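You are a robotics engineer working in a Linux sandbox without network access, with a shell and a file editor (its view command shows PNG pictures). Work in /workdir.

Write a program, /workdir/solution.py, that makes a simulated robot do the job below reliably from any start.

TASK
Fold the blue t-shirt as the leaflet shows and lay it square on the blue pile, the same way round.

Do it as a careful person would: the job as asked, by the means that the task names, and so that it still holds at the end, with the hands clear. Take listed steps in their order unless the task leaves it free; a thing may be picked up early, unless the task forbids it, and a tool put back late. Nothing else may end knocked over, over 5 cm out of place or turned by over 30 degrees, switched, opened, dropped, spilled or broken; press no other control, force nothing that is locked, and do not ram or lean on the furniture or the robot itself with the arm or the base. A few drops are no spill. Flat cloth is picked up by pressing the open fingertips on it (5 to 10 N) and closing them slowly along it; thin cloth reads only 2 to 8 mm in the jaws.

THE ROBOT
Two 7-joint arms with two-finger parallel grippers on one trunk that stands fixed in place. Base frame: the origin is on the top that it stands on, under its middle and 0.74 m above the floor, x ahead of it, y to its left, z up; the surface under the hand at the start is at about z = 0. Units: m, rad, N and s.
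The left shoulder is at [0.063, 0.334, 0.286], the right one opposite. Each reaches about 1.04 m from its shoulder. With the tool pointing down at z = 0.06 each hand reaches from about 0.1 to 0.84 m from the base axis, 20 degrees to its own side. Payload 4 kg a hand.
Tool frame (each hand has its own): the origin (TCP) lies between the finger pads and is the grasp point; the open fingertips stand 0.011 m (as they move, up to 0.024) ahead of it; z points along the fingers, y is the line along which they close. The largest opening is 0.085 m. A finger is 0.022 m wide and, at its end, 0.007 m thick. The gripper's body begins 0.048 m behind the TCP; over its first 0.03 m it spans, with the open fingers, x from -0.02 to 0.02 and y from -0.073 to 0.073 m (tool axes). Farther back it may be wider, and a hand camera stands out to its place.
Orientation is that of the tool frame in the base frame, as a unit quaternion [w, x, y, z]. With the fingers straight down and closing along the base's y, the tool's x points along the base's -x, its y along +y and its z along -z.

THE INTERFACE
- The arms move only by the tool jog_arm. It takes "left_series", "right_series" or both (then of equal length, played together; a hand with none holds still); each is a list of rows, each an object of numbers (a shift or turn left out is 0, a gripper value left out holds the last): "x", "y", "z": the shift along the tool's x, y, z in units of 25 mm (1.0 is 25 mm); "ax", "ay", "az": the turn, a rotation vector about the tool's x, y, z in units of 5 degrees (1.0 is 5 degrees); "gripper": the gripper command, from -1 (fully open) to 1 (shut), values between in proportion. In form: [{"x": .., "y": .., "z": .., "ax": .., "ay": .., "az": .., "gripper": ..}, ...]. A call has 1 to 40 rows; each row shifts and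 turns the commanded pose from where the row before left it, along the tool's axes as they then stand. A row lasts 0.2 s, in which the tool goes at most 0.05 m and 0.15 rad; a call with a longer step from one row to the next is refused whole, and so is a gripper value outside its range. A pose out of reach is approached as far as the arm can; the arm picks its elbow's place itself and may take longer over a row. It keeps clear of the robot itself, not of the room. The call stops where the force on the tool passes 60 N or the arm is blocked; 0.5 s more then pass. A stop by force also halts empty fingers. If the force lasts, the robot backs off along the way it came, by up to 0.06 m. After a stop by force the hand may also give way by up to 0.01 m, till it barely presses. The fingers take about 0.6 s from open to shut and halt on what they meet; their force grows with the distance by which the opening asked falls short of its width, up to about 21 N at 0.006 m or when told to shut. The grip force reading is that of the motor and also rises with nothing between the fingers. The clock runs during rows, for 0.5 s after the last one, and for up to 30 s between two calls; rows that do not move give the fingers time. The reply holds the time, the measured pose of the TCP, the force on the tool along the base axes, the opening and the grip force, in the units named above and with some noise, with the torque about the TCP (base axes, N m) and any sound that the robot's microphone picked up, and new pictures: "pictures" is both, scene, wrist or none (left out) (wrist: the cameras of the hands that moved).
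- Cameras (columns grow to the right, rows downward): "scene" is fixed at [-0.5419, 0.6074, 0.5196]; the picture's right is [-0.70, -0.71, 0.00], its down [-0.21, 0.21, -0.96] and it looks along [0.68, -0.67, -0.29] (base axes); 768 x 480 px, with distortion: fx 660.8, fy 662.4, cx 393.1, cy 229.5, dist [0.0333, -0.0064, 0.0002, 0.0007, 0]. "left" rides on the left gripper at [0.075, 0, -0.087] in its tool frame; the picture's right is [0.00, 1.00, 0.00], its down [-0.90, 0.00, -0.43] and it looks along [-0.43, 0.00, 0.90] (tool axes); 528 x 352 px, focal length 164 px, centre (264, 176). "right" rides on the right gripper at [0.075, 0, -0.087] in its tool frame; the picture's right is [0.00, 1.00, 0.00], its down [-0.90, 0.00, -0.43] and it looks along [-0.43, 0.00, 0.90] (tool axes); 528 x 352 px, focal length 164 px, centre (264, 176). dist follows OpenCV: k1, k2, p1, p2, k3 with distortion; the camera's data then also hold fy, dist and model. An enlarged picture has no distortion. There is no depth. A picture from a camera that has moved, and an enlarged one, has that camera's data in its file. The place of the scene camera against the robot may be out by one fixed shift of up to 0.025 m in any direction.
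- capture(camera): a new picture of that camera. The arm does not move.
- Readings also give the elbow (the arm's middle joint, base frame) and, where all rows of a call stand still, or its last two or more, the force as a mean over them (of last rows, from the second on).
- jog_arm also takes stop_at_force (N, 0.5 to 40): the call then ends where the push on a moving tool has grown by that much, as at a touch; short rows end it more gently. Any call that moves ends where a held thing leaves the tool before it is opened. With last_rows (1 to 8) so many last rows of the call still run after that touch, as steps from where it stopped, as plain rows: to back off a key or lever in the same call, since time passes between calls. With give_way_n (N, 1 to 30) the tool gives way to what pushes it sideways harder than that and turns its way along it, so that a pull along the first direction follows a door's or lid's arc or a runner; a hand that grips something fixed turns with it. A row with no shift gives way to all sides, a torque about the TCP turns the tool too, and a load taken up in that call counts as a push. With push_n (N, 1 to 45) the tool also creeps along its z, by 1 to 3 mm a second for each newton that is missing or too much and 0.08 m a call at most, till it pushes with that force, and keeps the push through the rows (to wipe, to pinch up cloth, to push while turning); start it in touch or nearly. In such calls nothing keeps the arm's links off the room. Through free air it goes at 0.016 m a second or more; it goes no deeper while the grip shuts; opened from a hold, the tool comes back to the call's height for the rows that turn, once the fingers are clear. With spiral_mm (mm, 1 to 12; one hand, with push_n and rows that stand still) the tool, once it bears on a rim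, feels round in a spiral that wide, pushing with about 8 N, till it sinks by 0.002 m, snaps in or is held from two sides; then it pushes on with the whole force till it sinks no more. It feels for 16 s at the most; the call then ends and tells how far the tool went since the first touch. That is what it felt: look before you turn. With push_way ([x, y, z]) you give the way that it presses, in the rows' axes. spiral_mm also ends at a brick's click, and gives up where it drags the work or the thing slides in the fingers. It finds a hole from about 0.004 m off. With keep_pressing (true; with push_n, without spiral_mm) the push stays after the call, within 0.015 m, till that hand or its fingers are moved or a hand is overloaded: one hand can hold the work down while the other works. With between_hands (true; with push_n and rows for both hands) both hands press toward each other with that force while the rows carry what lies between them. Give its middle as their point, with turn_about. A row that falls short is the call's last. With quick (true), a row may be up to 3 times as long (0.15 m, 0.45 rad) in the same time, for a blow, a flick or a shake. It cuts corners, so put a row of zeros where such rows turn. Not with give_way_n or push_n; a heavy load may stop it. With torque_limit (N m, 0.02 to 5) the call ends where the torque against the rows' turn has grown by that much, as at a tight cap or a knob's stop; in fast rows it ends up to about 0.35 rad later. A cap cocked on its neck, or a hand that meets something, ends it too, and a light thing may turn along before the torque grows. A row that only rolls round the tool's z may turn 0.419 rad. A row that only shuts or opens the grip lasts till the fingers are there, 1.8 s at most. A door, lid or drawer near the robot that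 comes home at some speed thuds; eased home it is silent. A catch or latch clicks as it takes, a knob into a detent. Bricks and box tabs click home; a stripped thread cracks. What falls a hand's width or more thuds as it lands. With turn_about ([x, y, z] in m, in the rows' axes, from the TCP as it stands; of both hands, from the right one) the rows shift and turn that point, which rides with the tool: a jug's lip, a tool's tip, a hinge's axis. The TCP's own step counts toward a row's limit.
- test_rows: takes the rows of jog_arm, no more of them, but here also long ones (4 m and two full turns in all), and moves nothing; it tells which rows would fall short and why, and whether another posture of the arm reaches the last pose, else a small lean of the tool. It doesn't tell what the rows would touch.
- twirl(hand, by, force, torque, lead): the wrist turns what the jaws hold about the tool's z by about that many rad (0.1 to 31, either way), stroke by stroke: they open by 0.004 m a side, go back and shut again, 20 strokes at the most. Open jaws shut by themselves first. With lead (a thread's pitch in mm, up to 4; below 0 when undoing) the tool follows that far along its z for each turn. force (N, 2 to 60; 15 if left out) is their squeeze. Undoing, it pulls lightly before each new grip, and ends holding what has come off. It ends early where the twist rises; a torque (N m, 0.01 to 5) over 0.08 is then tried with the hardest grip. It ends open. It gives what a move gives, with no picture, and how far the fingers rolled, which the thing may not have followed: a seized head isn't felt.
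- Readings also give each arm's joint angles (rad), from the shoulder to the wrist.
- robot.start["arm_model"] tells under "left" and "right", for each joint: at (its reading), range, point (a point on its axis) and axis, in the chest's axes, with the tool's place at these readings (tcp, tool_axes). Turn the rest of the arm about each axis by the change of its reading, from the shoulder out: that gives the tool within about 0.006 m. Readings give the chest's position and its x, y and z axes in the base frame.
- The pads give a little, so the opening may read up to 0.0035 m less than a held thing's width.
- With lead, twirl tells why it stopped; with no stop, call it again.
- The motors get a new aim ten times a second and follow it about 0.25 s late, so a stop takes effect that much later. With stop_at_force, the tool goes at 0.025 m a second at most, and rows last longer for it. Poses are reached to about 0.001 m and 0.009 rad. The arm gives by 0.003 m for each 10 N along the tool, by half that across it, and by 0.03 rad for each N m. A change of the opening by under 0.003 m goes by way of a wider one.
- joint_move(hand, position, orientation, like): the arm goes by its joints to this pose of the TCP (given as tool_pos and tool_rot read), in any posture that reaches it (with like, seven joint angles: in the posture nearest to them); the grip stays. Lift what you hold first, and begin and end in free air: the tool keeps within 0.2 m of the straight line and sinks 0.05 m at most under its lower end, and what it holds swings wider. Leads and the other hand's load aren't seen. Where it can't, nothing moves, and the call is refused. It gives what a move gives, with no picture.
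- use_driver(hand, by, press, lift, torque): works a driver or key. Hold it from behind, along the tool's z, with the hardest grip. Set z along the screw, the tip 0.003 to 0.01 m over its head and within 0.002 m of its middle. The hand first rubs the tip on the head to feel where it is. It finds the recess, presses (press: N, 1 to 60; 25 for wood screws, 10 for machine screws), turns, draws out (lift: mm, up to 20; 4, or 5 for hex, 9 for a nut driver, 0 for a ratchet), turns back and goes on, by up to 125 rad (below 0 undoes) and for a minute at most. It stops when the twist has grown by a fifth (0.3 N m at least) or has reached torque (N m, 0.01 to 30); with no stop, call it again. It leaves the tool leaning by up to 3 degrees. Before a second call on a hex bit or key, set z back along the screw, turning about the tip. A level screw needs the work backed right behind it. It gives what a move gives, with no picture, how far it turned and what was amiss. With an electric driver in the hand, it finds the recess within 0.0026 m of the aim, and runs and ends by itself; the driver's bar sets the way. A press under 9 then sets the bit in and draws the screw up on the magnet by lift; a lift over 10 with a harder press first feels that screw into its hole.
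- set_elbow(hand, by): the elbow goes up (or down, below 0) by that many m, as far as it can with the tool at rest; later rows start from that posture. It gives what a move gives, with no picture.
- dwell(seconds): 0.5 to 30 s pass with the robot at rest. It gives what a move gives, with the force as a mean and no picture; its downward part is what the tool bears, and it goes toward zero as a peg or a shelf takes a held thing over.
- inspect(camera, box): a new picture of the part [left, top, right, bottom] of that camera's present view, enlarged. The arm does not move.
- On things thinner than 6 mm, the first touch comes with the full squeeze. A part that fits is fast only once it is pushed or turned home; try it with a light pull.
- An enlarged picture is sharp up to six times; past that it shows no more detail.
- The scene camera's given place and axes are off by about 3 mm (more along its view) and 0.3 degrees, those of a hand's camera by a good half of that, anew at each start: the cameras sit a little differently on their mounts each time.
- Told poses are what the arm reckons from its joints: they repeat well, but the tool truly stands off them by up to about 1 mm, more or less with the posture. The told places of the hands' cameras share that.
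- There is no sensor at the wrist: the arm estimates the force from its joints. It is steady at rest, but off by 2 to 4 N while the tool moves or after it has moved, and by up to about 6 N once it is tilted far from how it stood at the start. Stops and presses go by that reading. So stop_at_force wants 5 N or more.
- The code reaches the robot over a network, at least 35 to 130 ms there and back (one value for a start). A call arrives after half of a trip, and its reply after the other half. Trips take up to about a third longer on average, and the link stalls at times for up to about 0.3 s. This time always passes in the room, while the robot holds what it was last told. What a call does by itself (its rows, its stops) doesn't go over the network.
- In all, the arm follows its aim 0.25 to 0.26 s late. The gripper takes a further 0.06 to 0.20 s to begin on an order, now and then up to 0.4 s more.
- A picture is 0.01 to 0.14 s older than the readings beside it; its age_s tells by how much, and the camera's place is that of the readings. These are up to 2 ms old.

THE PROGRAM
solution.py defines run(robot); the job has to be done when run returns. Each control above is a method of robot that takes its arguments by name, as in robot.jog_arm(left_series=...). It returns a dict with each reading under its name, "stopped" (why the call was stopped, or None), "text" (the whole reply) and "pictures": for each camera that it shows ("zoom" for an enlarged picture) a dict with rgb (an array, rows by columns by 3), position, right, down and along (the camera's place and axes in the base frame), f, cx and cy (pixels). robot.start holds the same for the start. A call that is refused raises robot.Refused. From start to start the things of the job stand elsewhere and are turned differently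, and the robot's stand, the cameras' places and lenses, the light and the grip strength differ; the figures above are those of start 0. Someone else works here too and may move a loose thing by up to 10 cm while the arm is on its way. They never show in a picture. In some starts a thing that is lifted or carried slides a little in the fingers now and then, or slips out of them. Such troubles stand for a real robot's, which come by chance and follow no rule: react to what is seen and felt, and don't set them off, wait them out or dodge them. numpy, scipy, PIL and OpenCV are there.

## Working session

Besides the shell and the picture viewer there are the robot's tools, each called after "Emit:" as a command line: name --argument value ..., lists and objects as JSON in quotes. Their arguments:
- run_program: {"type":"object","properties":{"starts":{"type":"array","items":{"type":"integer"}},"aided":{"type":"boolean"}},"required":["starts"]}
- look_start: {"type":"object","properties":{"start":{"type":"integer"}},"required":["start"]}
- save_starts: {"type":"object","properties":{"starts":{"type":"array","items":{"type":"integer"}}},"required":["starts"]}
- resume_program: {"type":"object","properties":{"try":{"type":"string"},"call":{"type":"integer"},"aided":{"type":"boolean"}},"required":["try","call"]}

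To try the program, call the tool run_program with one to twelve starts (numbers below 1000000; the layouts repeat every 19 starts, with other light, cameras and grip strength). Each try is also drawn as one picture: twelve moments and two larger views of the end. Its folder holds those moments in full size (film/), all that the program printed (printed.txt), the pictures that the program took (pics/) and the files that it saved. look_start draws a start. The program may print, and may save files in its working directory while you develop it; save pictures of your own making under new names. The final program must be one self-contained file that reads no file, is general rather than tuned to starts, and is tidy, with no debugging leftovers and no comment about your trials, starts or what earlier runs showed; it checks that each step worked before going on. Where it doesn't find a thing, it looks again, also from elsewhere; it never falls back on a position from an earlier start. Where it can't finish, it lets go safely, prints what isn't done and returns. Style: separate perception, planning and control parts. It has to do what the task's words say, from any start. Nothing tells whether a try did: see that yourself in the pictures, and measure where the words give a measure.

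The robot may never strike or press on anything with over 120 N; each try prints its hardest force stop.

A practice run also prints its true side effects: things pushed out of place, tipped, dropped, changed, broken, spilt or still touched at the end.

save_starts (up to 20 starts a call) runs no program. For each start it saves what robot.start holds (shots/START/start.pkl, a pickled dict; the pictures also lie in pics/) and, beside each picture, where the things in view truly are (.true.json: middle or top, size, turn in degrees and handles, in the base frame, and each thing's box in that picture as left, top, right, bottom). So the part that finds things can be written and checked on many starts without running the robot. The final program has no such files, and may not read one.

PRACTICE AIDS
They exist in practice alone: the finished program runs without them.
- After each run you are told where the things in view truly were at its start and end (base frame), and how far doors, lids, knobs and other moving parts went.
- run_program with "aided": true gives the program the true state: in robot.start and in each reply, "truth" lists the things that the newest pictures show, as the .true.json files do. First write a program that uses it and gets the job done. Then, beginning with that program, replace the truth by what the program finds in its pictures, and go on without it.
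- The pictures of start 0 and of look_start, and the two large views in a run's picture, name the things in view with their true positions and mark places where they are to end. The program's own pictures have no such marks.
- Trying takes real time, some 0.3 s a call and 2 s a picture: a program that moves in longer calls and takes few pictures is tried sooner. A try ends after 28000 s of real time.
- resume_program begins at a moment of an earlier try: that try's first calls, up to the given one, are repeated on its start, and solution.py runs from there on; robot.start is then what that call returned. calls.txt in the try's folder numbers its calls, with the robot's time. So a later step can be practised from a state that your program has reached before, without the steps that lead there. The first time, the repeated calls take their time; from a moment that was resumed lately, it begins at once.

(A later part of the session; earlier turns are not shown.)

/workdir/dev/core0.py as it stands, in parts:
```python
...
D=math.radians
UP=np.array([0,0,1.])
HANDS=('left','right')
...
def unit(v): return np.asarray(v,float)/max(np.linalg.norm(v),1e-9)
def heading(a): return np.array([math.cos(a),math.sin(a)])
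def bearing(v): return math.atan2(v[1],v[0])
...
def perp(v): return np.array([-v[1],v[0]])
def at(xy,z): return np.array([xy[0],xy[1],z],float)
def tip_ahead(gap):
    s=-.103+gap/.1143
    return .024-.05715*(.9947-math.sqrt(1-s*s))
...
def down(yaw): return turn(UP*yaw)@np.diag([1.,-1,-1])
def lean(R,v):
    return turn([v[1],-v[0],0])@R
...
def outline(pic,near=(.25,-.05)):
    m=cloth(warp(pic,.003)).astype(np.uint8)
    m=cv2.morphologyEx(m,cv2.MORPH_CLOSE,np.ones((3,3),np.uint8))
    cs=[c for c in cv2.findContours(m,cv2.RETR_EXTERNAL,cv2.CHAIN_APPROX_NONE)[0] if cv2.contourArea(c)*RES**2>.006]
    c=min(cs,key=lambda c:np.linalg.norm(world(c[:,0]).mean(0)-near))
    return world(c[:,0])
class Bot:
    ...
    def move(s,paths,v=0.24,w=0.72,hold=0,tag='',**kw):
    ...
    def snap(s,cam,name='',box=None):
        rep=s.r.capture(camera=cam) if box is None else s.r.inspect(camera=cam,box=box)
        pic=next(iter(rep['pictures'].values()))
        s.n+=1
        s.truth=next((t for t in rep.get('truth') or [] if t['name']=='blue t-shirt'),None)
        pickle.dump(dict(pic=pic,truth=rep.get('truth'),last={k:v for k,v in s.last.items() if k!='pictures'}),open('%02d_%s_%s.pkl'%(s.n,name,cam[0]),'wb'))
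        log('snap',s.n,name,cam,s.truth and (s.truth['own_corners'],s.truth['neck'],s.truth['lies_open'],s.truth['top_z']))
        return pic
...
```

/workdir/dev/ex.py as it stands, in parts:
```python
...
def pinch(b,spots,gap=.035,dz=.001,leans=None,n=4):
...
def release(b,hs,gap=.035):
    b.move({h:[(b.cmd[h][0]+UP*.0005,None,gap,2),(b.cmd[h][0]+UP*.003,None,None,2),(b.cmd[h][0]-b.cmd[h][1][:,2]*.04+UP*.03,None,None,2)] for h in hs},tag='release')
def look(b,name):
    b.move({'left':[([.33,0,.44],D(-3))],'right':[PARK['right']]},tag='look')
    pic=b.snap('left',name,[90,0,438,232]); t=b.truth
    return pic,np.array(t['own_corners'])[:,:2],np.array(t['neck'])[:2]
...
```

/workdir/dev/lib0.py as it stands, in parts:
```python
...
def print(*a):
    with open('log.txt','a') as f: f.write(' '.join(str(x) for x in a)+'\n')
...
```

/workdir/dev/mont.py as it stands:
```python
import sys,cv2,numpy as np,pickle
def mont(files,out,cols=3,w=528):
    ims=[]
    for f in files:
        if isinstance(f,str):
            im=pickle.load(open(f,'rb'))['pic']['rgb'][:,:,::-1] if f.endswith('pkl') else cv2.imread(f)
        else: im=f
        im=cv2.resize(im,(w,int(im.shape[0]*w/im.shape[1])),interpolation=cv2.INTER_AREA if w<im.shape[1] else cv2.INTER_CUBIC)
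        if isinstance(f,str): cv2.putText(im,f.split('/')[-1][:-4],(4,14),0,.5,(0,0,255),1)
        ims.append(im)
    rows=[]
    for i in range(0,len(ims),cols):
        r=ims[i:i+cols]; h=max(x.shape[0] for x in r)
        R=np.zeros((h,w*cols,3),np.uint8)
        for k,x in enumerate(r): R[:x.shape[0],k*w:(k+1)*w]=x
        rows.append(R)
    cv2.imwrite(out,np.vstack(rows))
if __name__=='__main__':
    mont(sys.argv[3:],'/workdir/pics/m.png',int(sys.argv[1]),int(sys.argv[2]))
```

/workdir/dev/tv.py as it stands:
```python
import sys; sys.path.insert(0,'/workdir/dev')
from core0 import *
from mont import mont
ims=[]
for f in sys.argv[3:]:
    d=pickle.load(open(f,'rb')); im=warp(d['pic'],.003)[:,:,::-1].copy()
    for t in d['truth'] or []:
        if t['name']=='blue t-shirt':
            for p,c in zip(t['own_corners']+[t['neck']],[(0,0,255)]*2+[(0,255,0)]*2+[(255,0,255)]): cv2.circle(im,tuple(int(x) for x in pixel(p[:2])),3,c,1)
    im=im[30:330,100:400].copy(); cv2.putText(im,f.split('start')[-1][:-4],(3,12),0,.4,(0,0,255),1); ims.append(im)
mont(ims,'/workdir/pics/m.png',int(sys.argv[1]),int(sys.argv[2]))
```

View /workdir/pics/m.png

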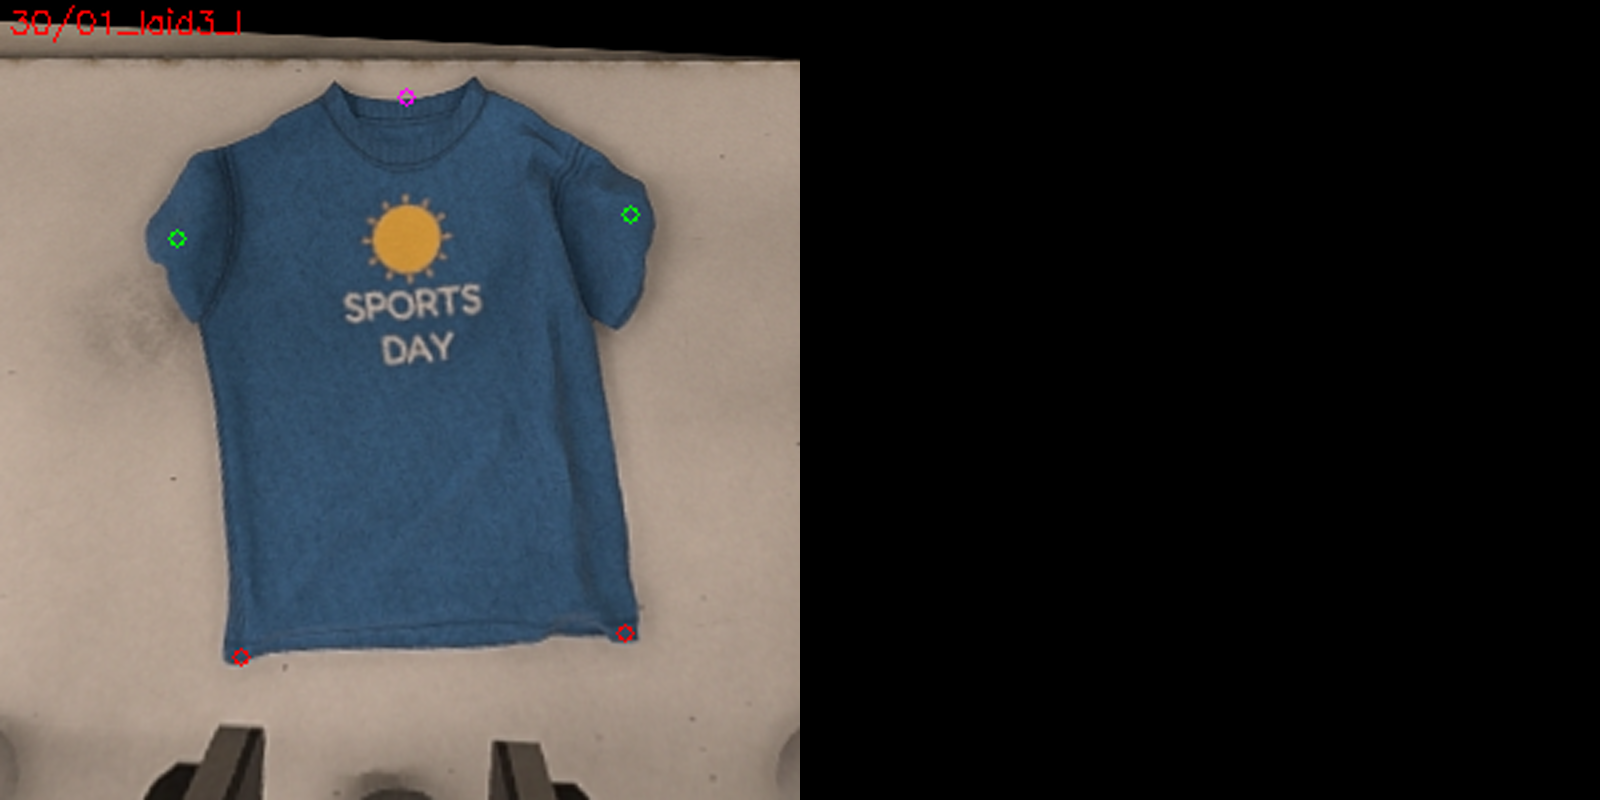

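```bash
cd /workdir; cat > dev/e6.py <<'E'
def run(robot):
    b=Bot(robot)
    o=np.array([.15,-.022]); a=unit(np.array([.567,-.004])-o); n=perp(a)
    P=lambda s,w:o+a*s+n*w
    def fold(pts,sg,tilt,high):
        pinch(b,{h:(P(s,sg*w),bearing(n)) for h,(s,w,r) in pts.items()},.026,.0015)
        for h in pts: b.snap(h,'pinched')
        path={}
        for h,(s,w,r) in pts.items():
            R=b.cmd[h][1]; path[h]=[]
            for t,dw,z in[(.2,.5*r,.9*r+high*.5),(.6,1.3*r+high*.8,r+high),(1,1.9*r+high,.55*r+high*.8),(1,2*r+.005,.012)]:
                Rt=lean(R,n*sg*tilt*t)
                path[h].append((at(P(s+(.004 if s>.2 else -.004),sg*(w-dw)),z)-Rt[:,2]*.024,Rt,None,2))
        b.move(path,tag='fold',v=.12); b.snap('scene','held')
        for h in pts: b.snap(h,'held')
        release(b,list(pts),.05)
    b.move({'left':[([.46,-.12,.25],D(0))],'right':[([.25,-.16,.2],D(0))]})
    fold({'left':(.315,.157,.065),'right':(.03,.146,.035)},-1,0,.02)
    look(b,'side1')
    b.move({'left':[([.46,.17,.25],D(0))],'right':[([.25,.05,.3],D(0))]})
    fold({'left':(.32,.188,.08),'right':(.025,.146,.035)},1,D(25),.01)
    look(b,'side2')
E
cat dev/core0.py dev/ex.py dev/e6.py > solution.py; tail -3 runs/009_start30/calls.txt
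python - <<'E'
import sys; sys.path.insert(0,'dev')
from core0 import *
d=pickle.load(open('runs/009_start30/01_laid3_l.pkl','rb')); c=outline(d['pic'])
o=np.array([.15,-.022]); a=unit(np.array([.567,-.004])-o); n=perp(a)
s=(c-o)@a; w=(c-o)@n
for t in np.arange(0,.44,.02):
    k=abs(s-t)<.003
    if k.any(): print('%.2f %.3f %.3f'%(t,w[k].min(),w[k].max()))
E
```

```text
32 74.3 s jog_arm
33 76.8 s jog_arm
34 76.9 s inspect
0.00 0.144 0.148
0.02 -0.153 0.151
0.04 -0.152 0.146
0.06 -0.149 0.146
0.08 -0.148 0.145
0.10 -0.147 0.146
0.12 -0.145 0.147
0.14 -0.142 0.148
0.16 -0.139 0.149
0.18 -0.138 0.150
0.20 -0.135 0.152
0.22 -0.132 0.155
0.24 -0.153 0.158
0.26 -0.165 0.169
0.28 -0.170 0.180
0.30 -0.175 0.187
0.32 -0.178 0.196
0.34 -0.173 0.190
0.36 -0.152 0.175
0.38 -0.126 0.162
0.40 -0.099 0.103
0.42 -0.064 0.068
```

```bash
cd /workdir; sed -i "s/(.315,.157,.065),'right':(.03,.146,.035)/(.315,.168,.065),'right':(.03,.144,.035)/; s/(.32,.188,.08),'right':(.025,.146,.035)/(.32,.184,.08),'right':(.025,.141,.035)/" dev/e6.py; cat dev/core0.py dev/ex.py dev/e6.py > solution.py
```

```text
(no output)
```

Emit:
resume_program --try "009_start30" --call 34 --aided true

```text
start 30: the program ran to its end; ended at 112 s after 24 calls; force stops 0; side effects: none; picture: runs/010_start30/film.png
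truly, at the start (base frame, m): blue t-shirt middle [0.193, -0.165, 0.026], its own corners (two of the hem, then the upper outer ends) [[0.21, -0.173, 0.001], [0.183, -0.112, 0.001], [0.165, -0.074, 0.005], [0.251, -0.245, 0.001]], the middle of its top edge [0.206, -0.05, 0.001], 24% lying open; leaflet middle [0.387, -0.605, 0.133], turned -89.0 degrees
truly, at the end (base frame, m): blue t-shirt middle [0.376, -0.014, 0.009], its own corners (two of the hem, then the upper outer ends) [[0.148, 0.021, 0.01], [0.167, -0.109, 0.005], [0.457, -0.046, 0.022], [0.472, 0.023, 0.023]], the middle of its top edge [0.568, -0.014, 0.002], 52% lying open
```

```bash
cd /workdir; cat runs/010_start30/log.txt | cut -c1-220; python dev/mont.py 4 480 runs/010_start30/*.pkl; cp pics/m.png pics/m1.png; python dev/tv.py 2 800 runs/010_start30/*side*.pkl
```

```text
 t=78.7 real=94 l p[0.4613, -0.12, 0.251] e[1.3, 0.0, 1.0] F[1.5, -0.8, -0.9] g35.1 r p[0.25, -0.1597, 0.1998] e[0.0, 0.3, -0.2] F[-1.9, -3.2, 1.6] g34.8
forced axis right
down t=81.4 real=111 l p[0.4734, -0.1773, 0.029] e[1.4, -1.0, 3.6] F[-0.3, 0.5, 8.2] g26.5 r p[0.188, -0.1612, 0.027] e[0.1, 1.2, 0.3] F[-1.7, -1.1, 5.0] g26.0
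pinch t=87.0 real=182 l p[0.4733, -0.1773, 0.0299] e[1.3, -1.0, 4.0] F[0.6, 0.0, 7.3] g2.3 r p[0.1882, -0.1617, 0.0277] e[0.3, 0.7, 0.5] F[-0.4, -1.8, 2.6] g2.3
snap 1 pinched left ([[0.147, 0.12, 0.011], [0.168, -0.172, 0.002], [0.478, -0.182, 0.0], [0.461, 0.166, 0.008]], [0.567, -0.004, 0.002], 0.84, 0.035)
snap 2 pinched right ([[0.147, 0.12, 0.011], [0.168, -0.172, 0.002], [0.478, -0.182, 0.0], [0.461, 0.166, 0.008]], [0.567, -0.004, 0.002], 0.84, 0.035)
fold t=90.2 real=208 l p[0.4716, -0.0414, 0.0364] e[1.5, -0.2, 0.4] F[1.2, 1.2, 3.0] g2.3 r p[0.1815, -0.0866, 0.0359] e[0.5, 0.6, 0.1] F[-2.5, -1.5, 1.5] g2.3
snap 3 held scene ([[0.147, 0.12, 0.011], [0.162, -0.108, 0.005], [0.461, -0.047, 0.008], [0.461, 0.166, 0.008]], [0.567, -0.004, 0.002], 0.68, 0.04)
snap 4 held left ([[0.147, 0.12, 0.011], [0.162, -0.108, 0.005], [0.461, -0.046, 0.008], [0.461, 0.166, 0.008]], [0.567, -0.004, 0.002], 0.68, 0.04)
snap 5 held right ([[0.147, 0.12, 0.011], [0.162, -0.108, 0.005], [0.461, -0.046, 0.008], [0.461, 0.166, 0.008]], [0.567, -0.004, 0.002], 0.68, 0.04)
release t=92.8 real=231 l p[0.4708, -0.0411, 0.1064] e[0.7, 0.1, 0.4] F[1.2, -0.9, -1.8] g50.4 r p[0.1847, -0.0822, 0.1058] e[0.3, 0.5, 0.4] F[-1.4, -0.9, -0.6] g50.4
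look t=95.3 real=240 l p[0.3303, 0.0, 0.4399] e[0.3, 0.0, -0.1] F[1.0, -0.5, -0.3] g50.4 r p[0.2992, -0.3005, 0.4198] e[-0.8, -0.5, -0.2] F[-2.6, -0.1, 0.6] g50.4
snap 6 side1 left ([[0.147, 0.12, 0.011], [0.17, -0.116, 0.005], [0.459, -0.039, 0.022], [0.461, 0.166, 0.008]], [0.567, -0.004, 0.002], 0.68, 0.04)
 t=98.0 real=247 l p[0.4609, 0.1702, 0.2496] e[0.9, 0.2, -0.4] F[1.7, -1.8, -1.7] g50.4 r p[0.2504, 0.0507, 0.2993] e[0.4, 0.7, -0.7] F[-2.6, -0.9, 1.2] g50.4
down t=100.4 real=258 l p[0.4635, 0.1751, 0.0277] e[1.7, -0.5, 2.3] F[0.2, 0.7, 8.3] g26.5 r p[0.17, 0.1203, 0.026] e[1.1, 0.4, 0.6] F[-0.5, -1.8, 3.6] g26.5
pinch t=101.5 real=274 l p[0.4647, 0.1744, 0.0286] e[2.9, -1.2, 2.7] F[0.6, -1.9, 7.3] g2.9 r p[0.1701, 0.1202, 0.0264] e[1.2, 0.3, 0.5] F[-0.7, -2.3, 2.7] g2.3
snap 7 pinched left ([[0.15, 0.118, 0.015], [0.167, -0.109, 0.005], [0.458, -0.037, 0.023], [0.462, 0.173, 0.002]], [0.567, -0.004, 0.002], 0.69, 0.039)
snap 8 pinched right ([[0.15, 0.118, 0.015], [0.167, -0.109, 0.005], [0.458, -0.037, 0.023], [0.462, 0.173, 0.002]], [0.567, -0.004, 0.002], 0.69, 0.039)
fold t=104.8 real=331 l p[0.4746, 0.0001, 0.0332] e[1.3, -0.7, -0.6] F[1.3, 2.1, -0.5] g2.9 r p[0.1699, 0.0352, 0.0333] e[1.3, 0.5, -0.5] F[-0.8, -0.6, 0.9] g2.3
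snap 9 held scene ([[0.15, 0.038, 0.022], [0.167, -0.109, 0.005], [0.458, -0.038, 0.023], [0.472, 0.019, 0.008]], [0.567, -0.004, 0.002], 0.52, 0.039)
snap 10 held left ([[0.15, 0.038, 0.022], [0.167, -0.109, 0.005], [0.458, -0.038, 0.023], [0.472, 0.019, 0.009]], [0.567, -0.004, 0.002], 0.52, 0.039)
snap 11 held right ([[0.15, 0.038, 0.022], [0.167, -0.109, 0.005], [0.458, -0.038, 0.023], [0.472, 0.019, 0.009]], [0.567, -0.004, 0.002], 0.52, 0.039)
release t=107.5 real=380 l p[0.4752, -0.0161, 0.1] e[1.2, -0.0, -0.0] F[1.9, 0.4, -1.9] g49.7 r p[0.1709, 0.0188, 0.0999] e[1.6, 1.0, -0.1] F[-0.7, -2.4, -2.1] g50.4
look t=111.9 real=393 l p[0.3309, -0.0003, 0.4392] e[0.9, -0.3, -0.8] F[0.8, 1.7, 0.2] g49.7 r p[0.2992, -0.2997, 0.4199] e[-0.8, 0.3, -0.1] F[-1.8, -0.9, -0.8] g50.4
snap 12 side2 left ([[0.148, 0.021, 0.01], [0.167, -0.109, 0.005], [0.457, -0.046, 0.022], [0.472, 0.023, 0.023]], [0.568, -0.014, 0.002], 0.52, 0.037)
```

View /workdir/pics/m1.png

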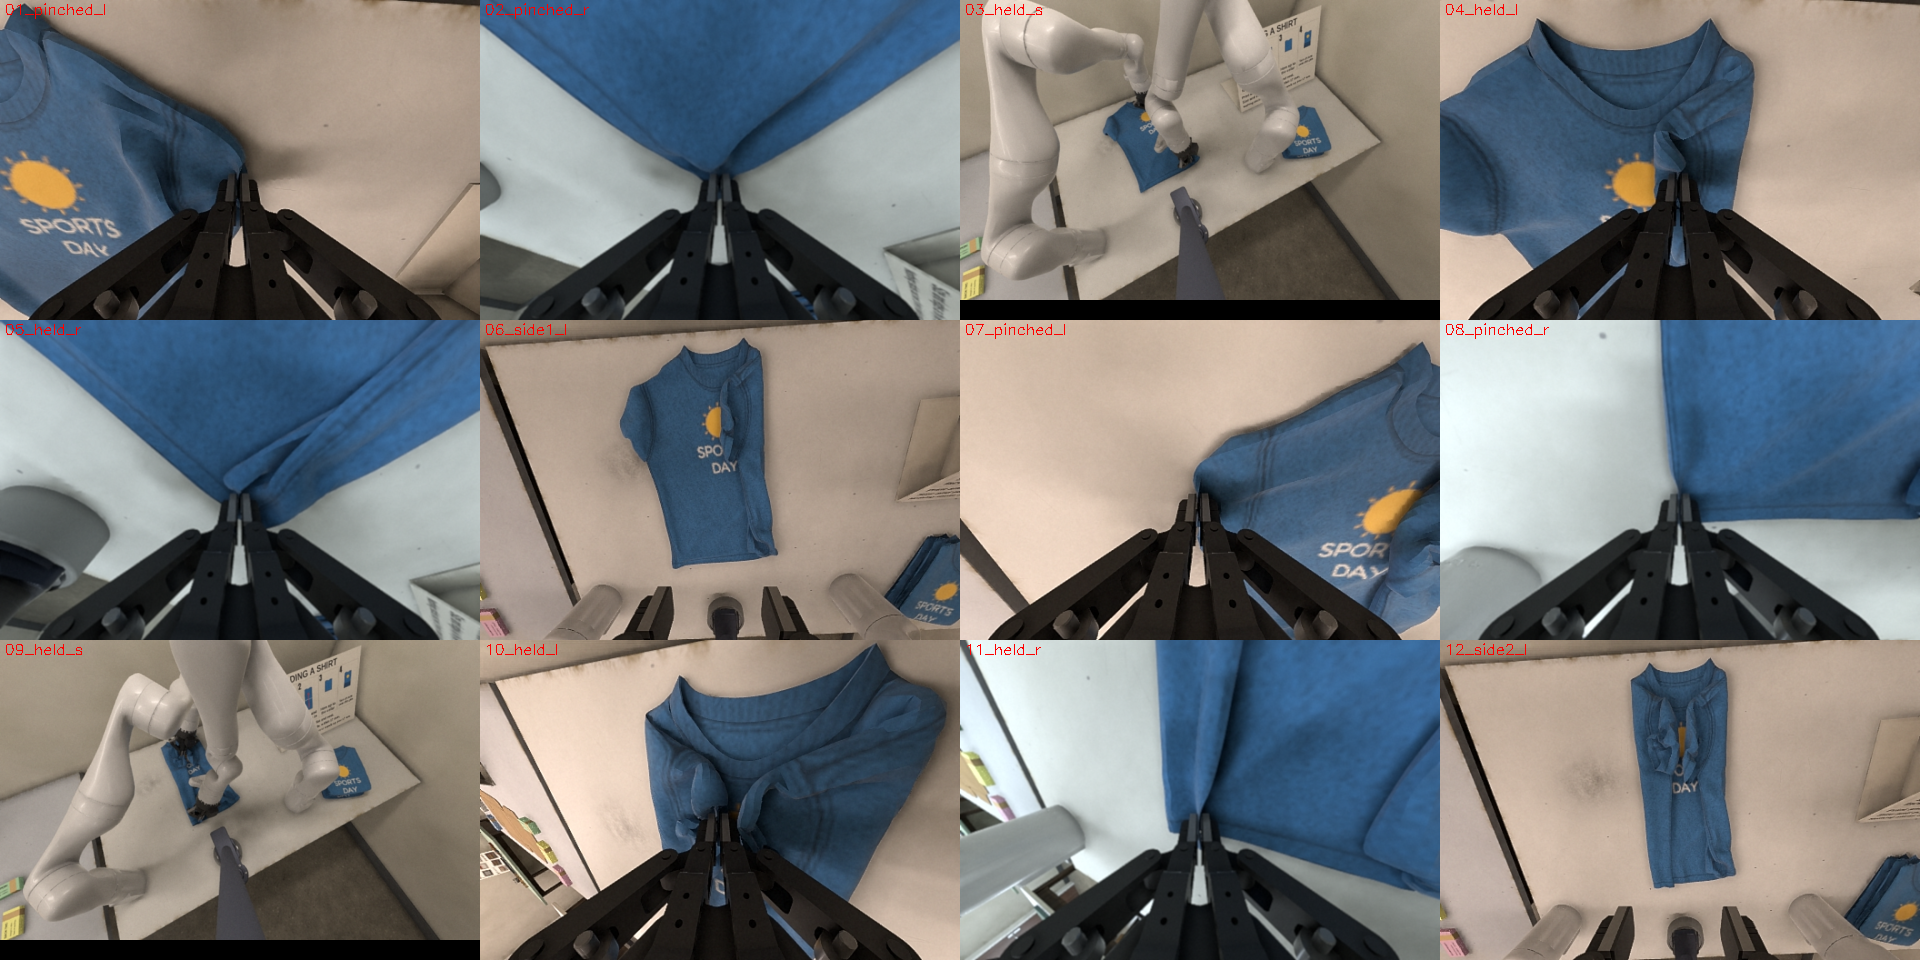

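View /workdir/pics/m.png

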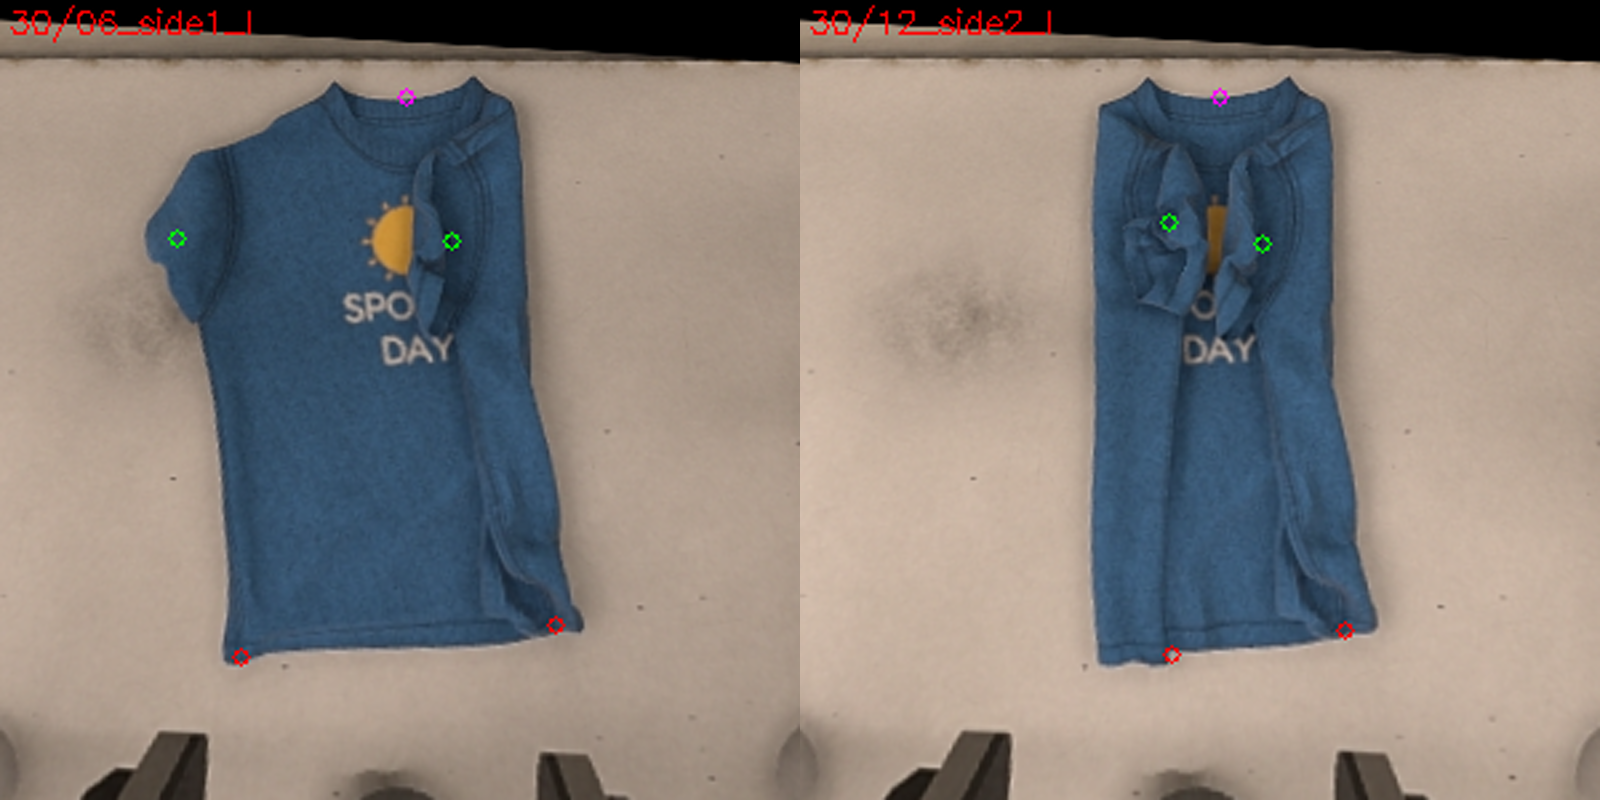

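```bash
cd /workdir
tail -2 runs/010_start30/calls.txt
cat >> dev/ex.py <<'E'
def grip(b,spots,gap=.026,dz=.0015):
    Z={h:-R[2,2]*tip_ahead(gap)+.011*abs(R[2,0])+dz for h,(p,R) in spots.items()}
    b.move({h:[(at(p-R[:2,2]*.022,.08),R,gap),(at(p-R[:2,2]*.022,Z[h]+.01),None,None,1),(at(p-R[:2,2]*.022,Z[h]),None,None,2)] for h,(p,R) in spots.items()},tag='down')
    b.move({h:[(None,None,0)] for h in spots},tag='pinch')
def tipat(xy,z,R): return (at(xy,z)-R[:,2]*.024,R,None,1)
def letgo(b,hs,gap=.04):
    b.move({h:[(None,None,gap),(b.cmd[h][0]-b.cmd[h][1][:,2]*.04+UP*.005,None,None,2),(b.cmd[h][0]-b.cmd[h][1][:,2]*.05+UP*.04,None,None,1)] for h in hs},tag='release')
E
cat > dev/e7.py <<'E'
def run(robot):
    b=Bot(robot)
    a=heading(D(1.5)); n=perp(a)
    R={'left':down(D(90)),'right':down(D(-88))}
    b.move({'left':[([.25,.08,.25],D(60))],'right':[([.25,-.12,.25],D(-60))]})
    p={'left':np.array([.158,.046]),'right':np.array([.174,-.094])}
    q={'left':np.array([.535,.055]),'right':np.array([.54,-.087])}
    grip(b,{h:(p[h],R[h]) for h in HANDS},.03,.003)
    for h in HANDS: b.snap(h,'pinched')
    b.move({h:[tipat(p[h]+(q[h]-p[h])*(1-math.cos(t*math.pi))/2,.003+.025*t+.15*math.sin(t*math.pi),lean(R[h],a*D(30)*t)) for t in np.linspace(0,1,9)[1:]] for h in HANDS},v=.2,tag='hem')
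    b.snap('scene','held')
    letgo(b,HANDS)
    pic,oc,neck=look(b,'hem')
E
cat dev/core0.py dev/ex.py dev/e7.py > solution.py
```

```text
57 111.9 s jog_arm
58 111.9 s inspect
```

Emit:
resume_program --try "010_start30" --call 58 --aided true

```text
start 30: the program ran to its end; ended at 130 s after 10 calls; force stops 0; side effects: none; picture: runs/011_start30/film.png
truly, at the start (base frame, m): blue t-shirt middle [0.193, -0.165, 0.026], its own corners (two of the hem, then the upper outer ends) [[0.21, -0.173, 0.001], [0.183, -0.112, 0.001], [0.165, -0.074, 0.005], [0.251, -0.245, 0.001]], the middle of its top edge [0.206, -0.05, 0.001], 24% lying open; leaflet middle [0.387, -0.605, 0.133], turned -89.0 degrees
truly, at the end (base frame, m): blue t-shirt middle [0.458, -0.01, 0.015], its own corners (two of the hem, then the upper outer ends) [[0.578, 0.04, 0.017], [0.526, -0.094, 0.041], [0.451, -0.043, 0.021], [0.466, 0.023, 0.022]], the middle of its top edge [0.563, -0.012, 0.002], 28% lying open
```

```bash
cd /workdir; r=runs/011_start30; cat $r/log.txt | cut -c1-220; python dev/mont.py 4 480 $r/*.pkl; cp pics/m.png pics/m1.png; python dev/tv.py 1 700 $r/*hem*.pkl; tail -1 $r/calls.txt
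```

```text
 t=115.1 real=269 l p[0.2515, 0.0803, 0.2495] e[1.5, 0.3, -0.5] F[1.8, -0.6, 1.5] g49.7 r p[0.2494, -0.1205, 0.2507] e[-0.6, -0.5, 0.7] F[0.6, -0.9, 1.3] g50.4
down t=117.4 real=283 l p[0.1602, 0.0469, 0.0274] e[2.2, 0.9, 0.8] F[3.7, 0.7, 5.4] g30.4 r p[0.1734, -0.0948, 0.0281] e[-0.6, -0.8, 1.5] F[-2.6, -1.7, 4.6] g30.4
pinch t=118.7 real=309 l p[0.1612, 0.0467, 0.0282] e[3.2, 0.7, 1.6] F[5.9, 1.0, 7.8] g3.6 r p[0.1741, -0.0949, 0.0288] e[0.1, -0.9, 2.2] F[-1.0, -0.1, 5.5] g3.6
snap 1 pinched left ([[0.154, 0.025, 0.018], [0.174, -0.105, 0.012], [0.452, -0.045, 0.022], [0.464, 0.025, 0.023]], [0.563, -0.012, 0.002], 0.52, 0.037)
snap 2 pinched right ([[0.154, 0.025, 0.018], [0.174, -0.105, 0.012], [0.452, -0.044, 0.022], [0.464, 0.025, 0.023]], [0.563, -0.012, 0.002], 0.52, 0.037)
hem t=123.4 real=390 l p[0.5245, 0.0546, 0.0503] e[1.5, -0.1, 1.5] F[2.1, 0.4, -0.1] g3.1 r p[0.5274, -0.0871, 0.0494] e[-0.6, 0.2, 0.6] F[-2.7, -0.7, 0.4] g2.9
snap 3 held scene ([[0.526, 0.032, 0.037], [0.536, -0.097, 0.034], [0.452, -0.043, 0.02], [0.467, 0.023, 0.021]], [0.563, -0.012, 0.002], 0.27, 0.047)
release t=126.0 real=423 l p[0.4991, 0.0544, 0.1333] e[1.1, 0.4, 1.2] F[1.4, -1.2, 0.4] g40.0 r p[0.5033, -0.088, 0.132] e[0.3, -0.0, -0.1] F[-2.6, 0.1, 0.6] g40.0
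look t=129.5 real=429 l p[0.3306, 0.0007, 0.4417] e[0.6, 0.7, 1.7] F[1.4, 0.2, -0.2] g40.0 r p[0.3007, -0.3004, 0.4206] e[0.7, -0.4, 0.6] F[-1.1, -0.7, -0.2] g40.0
snap 4 hem left ([[0.578, 0.04, 0.017], [0.526, -0.094, 0.041], [0.451, -0.043, 0.021], [0.466, 0.023, 0.022]], [0.563, -0.012, 0.002], 0.28, 0.049)
68 129.5 s inspect
```

View /workdir/pics/m1.png

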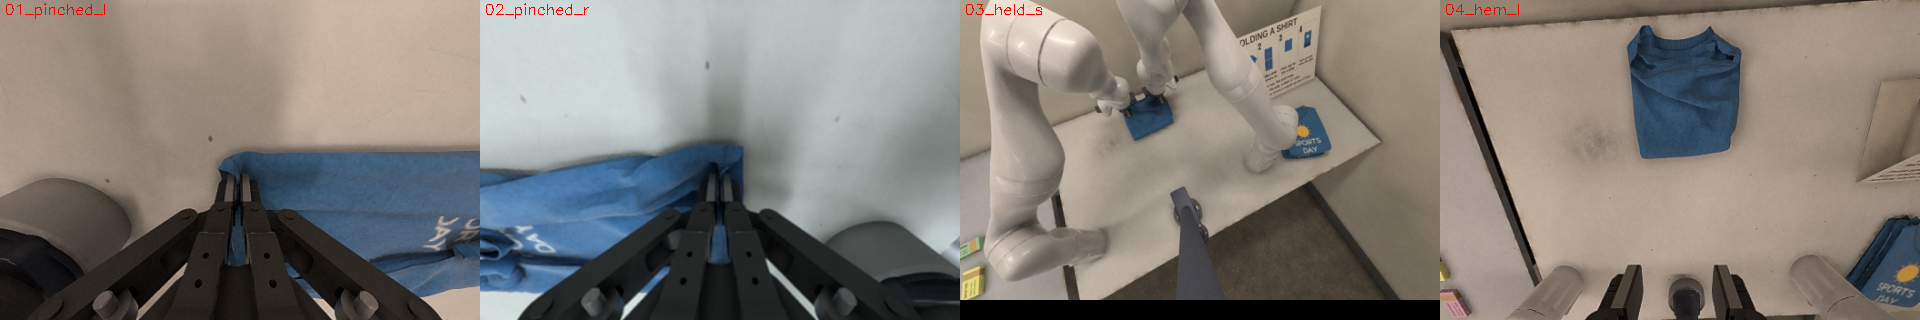

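View /workdir/pics/m.png

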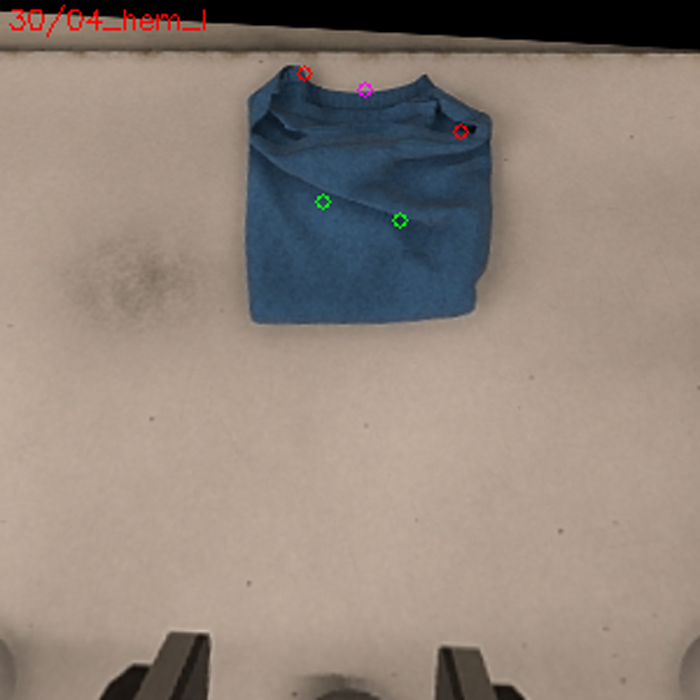

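```bash
cd /workdir; cat > dev/e8.py <<'E'
def run(robot):
    b=Bot(robot)
    a=heading(0); n=perp(a)
    R={'left':down(D(90)),'right':down(D(-90))}
    b.move({'left':[([.5,.08,.2],D(70))],'right':[([.5,-.12,.2],D(-70))]})
    p={'left':np.array([.546,.06]),'right':np.array([.542,-.09])}
    grip(b,{h:(p[h],R[h]) for h in HANDS},.06,.003)
    for h in HANDS: b.snap(h,'pinched')
    y={'left':.064,'right':-.094}
    W=lambda pts:{h:[tipat([x,y[h]],z,lean(R[h],-a*D(t))) for x,z,t in pts] for h in HANDS}
    b.move(W([(.53,.08,0),(.48,.16,0),(.44,.23,0),(.48,.25,0)]),v=.15,tag='lift',hold=1)
    b.snap('scene','held')
    b.move(W([(.48,.2,0),(.45,.175,5),(.39,.135,14),(.33,.08,24),(.285,.02,30)]),v=.15,tag='lay')
    b.snap('scene','laid')
    letgo(b,HANDS)
    pic,oc,neck=look(b,'turned')
E
cat dev/core0.py dev/ex.py dev/e8.py > solution.py
```

```text
(no output)
```

Emit:
resume_program --try "011_start30" --call 68 --aided true

```text
start 30: the program ran to its end; ended at 148 s after 12 calls; force stops 1, the hardest at 60 N; side effects: none; picture: runs/012_start30/film.png
truly, at the start (base frame, m): blue t-shirt middle [0.193, -0.165, 0.026], its own corners (two of the hem, then the upper outer ends) [[0.21, -0.173, 0.001], [0.183, -0.112, 0.001], [0.165, -0.074, 0.005], [0.251, -0.245, 0.001]], the middle of its top edge [0.206, -0.05, 0.001], 24% lying open; leaflet middle [0.387, -0.605, 0.133], turned -89.0 degrees
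truly, at the end (base frame, m): blue t-shirt middle [0.458, -0.01, 0.015], its own corners (two of the hem, then the upper outer ends) [[0.578, 0.04, 0.017], [0.526, -0.094, 0.041], [0.451, -0.043, 0.021], [0.466, 0.023, 0.022]], the middle of its top edge [0.563, -0.012, 0.002], 28% lying open
```

```bash
cd /workdir; r=runs/012_start30; cat $r/log.txt | cut -c1-220; python dev/mont.py 3 600 $r/*.pkl; cp pics/m.png pics/m1.png; python dev/tv.py 1 700 $r/*turned*.pkl; tail -1 $r/calls.txt
```

```text
 t=133.1 real=49 l p[0.4996, 0.0784, 0.1987] e[-0.4, -1.6, -1.3] F[2.3, -0.2, 1.0] g40.0 r p[0.4994, -0.1199, 0.1989] e[-0.6, 0.1, -1.1] F[-1.7, -1.6, 0.8] g40.0
down t=134.4 real=50 l p[0.5315, 0.0595, 0.1017] e[-14.5, -0.5, 79.7] F[3.2, 0.7, -1.2] g60.1 r p[0.5298, -0.093, 0.0983] e[-12.2, -3.0, 76.3] F[-1.2, 0.2, -0.5] g60.3
   | stops so far: 1, the hardest at 60 N
   | stopped in row 4 (left hand): the force on the tool passed its limit at 60 N (the readings are from after the stop); the commanded pose is now the measured one
pinch t=135.8 real=51 l p[0.5317, 0.0596, 0.1014] e[0.2, 0.1, -0.3] F[3.0, 0.9, -1.4] g0.0 r p[0.5302, -0.094, 0.0983] e[0.4, -1.0, 0.0] F[-2.2, 0.1, 0.7] g0.0
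   | stops so far: 1, the hardest at 60 N
snap 1 pinched left ([[0.578, 0.04, 0.017], [0.526, -0.094, 0.041], [0.451, -0.043, 0.021], [0.466, 0.023, 0.022]], [0.563, -0.012, 0.002], 0.28, 0.049)
snap 2 pinched right ([[0.578, 0.04, 0.017], [0.526, -0.094, 0.041], [0.451, -0.043, 0.021], [0.466, 0.023, 0.022]], [0.563, -0.012, 0.002], 0.28, 0.049)
lift t=138.7 real=55 l p[0.4805, 0.0643, 0.274] e[0.5, 0.3, 0.0] F[-0.3, -1.1, 2.6] g0.0 r p[0.4827, -0.0954, 0.2748] e[2.7, -1.4, 0.8] F[-2.1, -1.3, -0.2] g0.0
   | stops so far: 1, the hardest at 60 N
snap 3 held scene ([[0.578, 0.04, 0.017], [0.526, -0.094, 0.041], [0.451, -0.043, 0.021], [0.466, 0.023, 0.022]], [0.563, -0.012, 0.002], 0.28, 0.049)
lay t=141.9 real=58 l p[0.2966, 0.0646, 0.0416] e[-0.4, 0.6, 0.8] F[3.7, -0.9, 2.4] g0.0 r p[0.2965, -0.0943, 0.0445] e[-0.5, -0.3, 3.7] F[1.8, -2.3, 1.5] g0.0
   | stops so far: 1, the hardest at 60 N
snap 4 laid scene ([[0.578, 0.04, 0.017], [0.526, -0.094, 0.041], [0.451, -0.043, 0.021], [0.466, 0.023, 0.022]], [0.563, -0.012, 0.002], 0.28, 0.049)
release t=144.5 real=61 l p[0.3223, 0.0643, 0.1241] e[0.3, 0.3, 0.0] F[3.6, -0.3, 1.5] g40.0 r p[0.3228, -0.0946, 0.1272] e[0.8, -0.6, 3.1] F[-0.1, -1.8, 0.0] g40.0
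   | stops so far: 1, the hardest at 60 N
look t=147.8 real=62 l p[0.3316, 0.0009, 0.4402] e[1.6, 0.9, 0.2] F[2.0, 0.9, 0.1] g40.0 r p[0.3043, -0.3008, 0.4233] e[4.3, -0.8, 3.3] F[-1.8, -0.9, 1.7] g40.0
   | stops so far: 1, the hardest at 60 N
snap 5 turned left ([[0.578, 0.04, 0.017], [0.526, -0.094, 0.041], [0.451, -0.043, 0.021], [0.466, 0.023, 0.022]], [0.563, -0.012, 0.002], 0.28, 0.049)
80 147.9 s inspect
```

View /workdir/pics/m1.png

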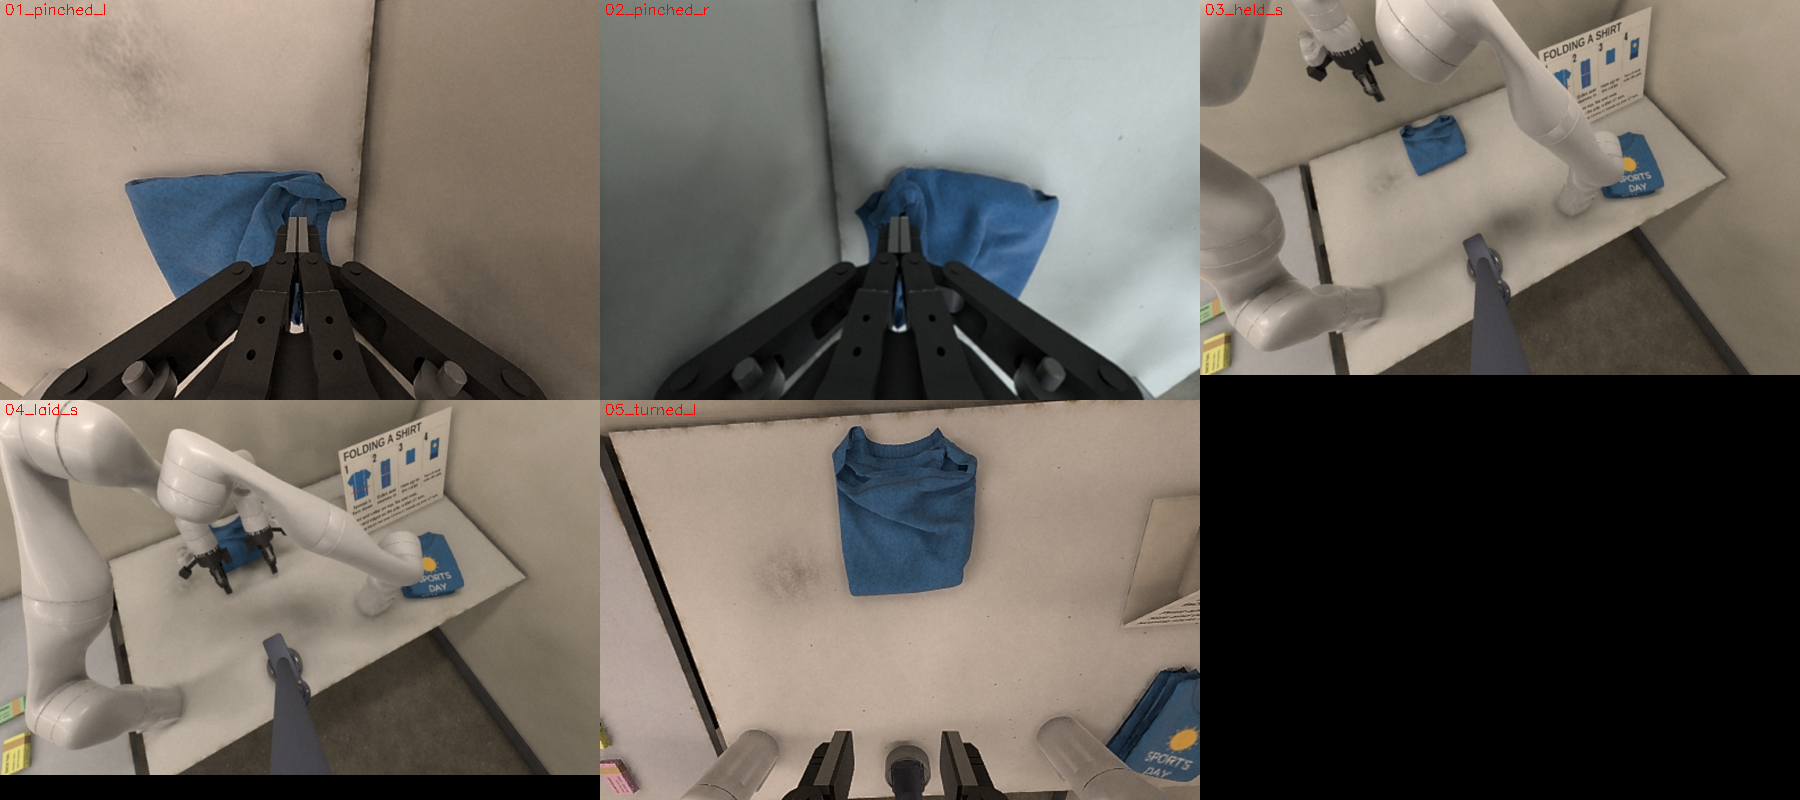

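View /workdir/pics/m.png

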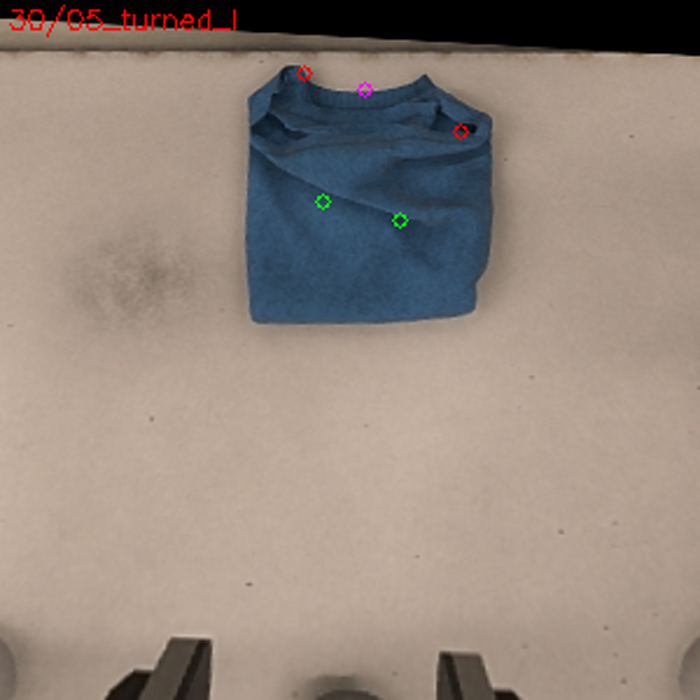

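```bash
cd /workdir; cat > dev/e8.py <<'E'
def run(robot):
    b=Bot(robot)
    a=heading(0); n=perp(a)
    R={'left':down(D(90)),'right':down(D(-90))}
    b.move({'left':[([.25,.08,.25],D(60))],'right':[([.25,-.12,.25],D(-60))]})
    p={'left':np.array([.158,.05]),'right':np.array([.174,-.098])}
    grip(b,{h:(p[h],R[h]) for h in HANDS},.03,.003)
    y={'left':.062,'right':-.09}
    W=lambda pts:{h:[tipat([x,y[h]],z,lean(R[h],a*D(t))) for x,z,t in pts] for h in HANDS}
    b.move(W([(.175,.1,0),(.18,.245,0)]),v=.15,tag='lift')
    b.snap('scene','held'); x=b.truth['neck'][0]-.035
    b.move(W([(x-.18*(1-math.sin(t)),.025+.16*math.cos(t),-25*t/1.57) for t in np.linspace(0,1.57,6)]),v=.15,tag='hem')
    letgo(b,HANDS)
    pic,oc,neck=look(b,'hem')
    c=outline(pic); low=c[(c[:,0]>neck[0]-.08)&(c[:,0]<neck[0]-.03)]
    y={'left':low[:,1].max()-.022,'right':low[:,1].min()+.022}
    p={h:np.array([c[abs(c[:,1]-y[h])<.011,0].max()-.024,y[h]]) for h in HANDS}
    b.move({'left':[([.35,.08,.2],D(70))],'right':[([.35,-.12,.2],D(-70))]})
    grip(b,{h:(p[h],R[h]) for h in HANDS},.056,.003)
    for h in HANDS: b.snap(h,'pinched')
    x=p['left'][0]
    b.move(W([(x-.01,.08,0),(x-.04,.16,0),(x-.06,.23,0),(.45,.25,0)]),v=.15,tag='lift',hold=1)
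    b.snap('scene','held')
    b.move(W([(.48,.2,0),(.45,.175,5),(.39,.135,14),(.33,.08,24),(.285,.02,30)]),v=.15,tag='lay')
    b.snap('scene','laid')
    letgo(b,HANDS)
    pic,oc,neck=look(b,'turned')
E
cat dev/core0.py dev/ex.py dev/e8.py > solution.py
```

```text
(no output)
```

Emit:
resume_program --try "010_start30" --call 58 --aided true

```text
start 30: the program ran to its end; ended at 152 s after 21 calls; force stops 0; side effects: none; picture: runs/013_start30/film.png
truly, at the start (base frame, m): blue t-shirt middle [0.193, -0.165, 0.026], its own corners (two of the hem, then the upper outer ends) [[0.21, -0.173, 0.001], [0.183, -0.112, 0.001], [0.165, -0.074, 0.005], [0.251, -0.245, 0.001]], the middle of its top edge [0.206, -0.05, 0.001], 24% lying open; leaflet middle [0.387, -0.605, 0.133], turned -89.0 degrees
truly, at the end (base frame, m): blue t-shirt middle [0.349, -0.019, 0.018], its own corners (two of the hem, then the upper outer ends) [[0.239, 0.047, 0.024], [0.235, -0.104, 0.006], [0.37, -0.042, 0.007], [0.351, 0.012, 0.014]], the middle of its top edge [0.286, -0.024, 0.033], 26% lying open
```

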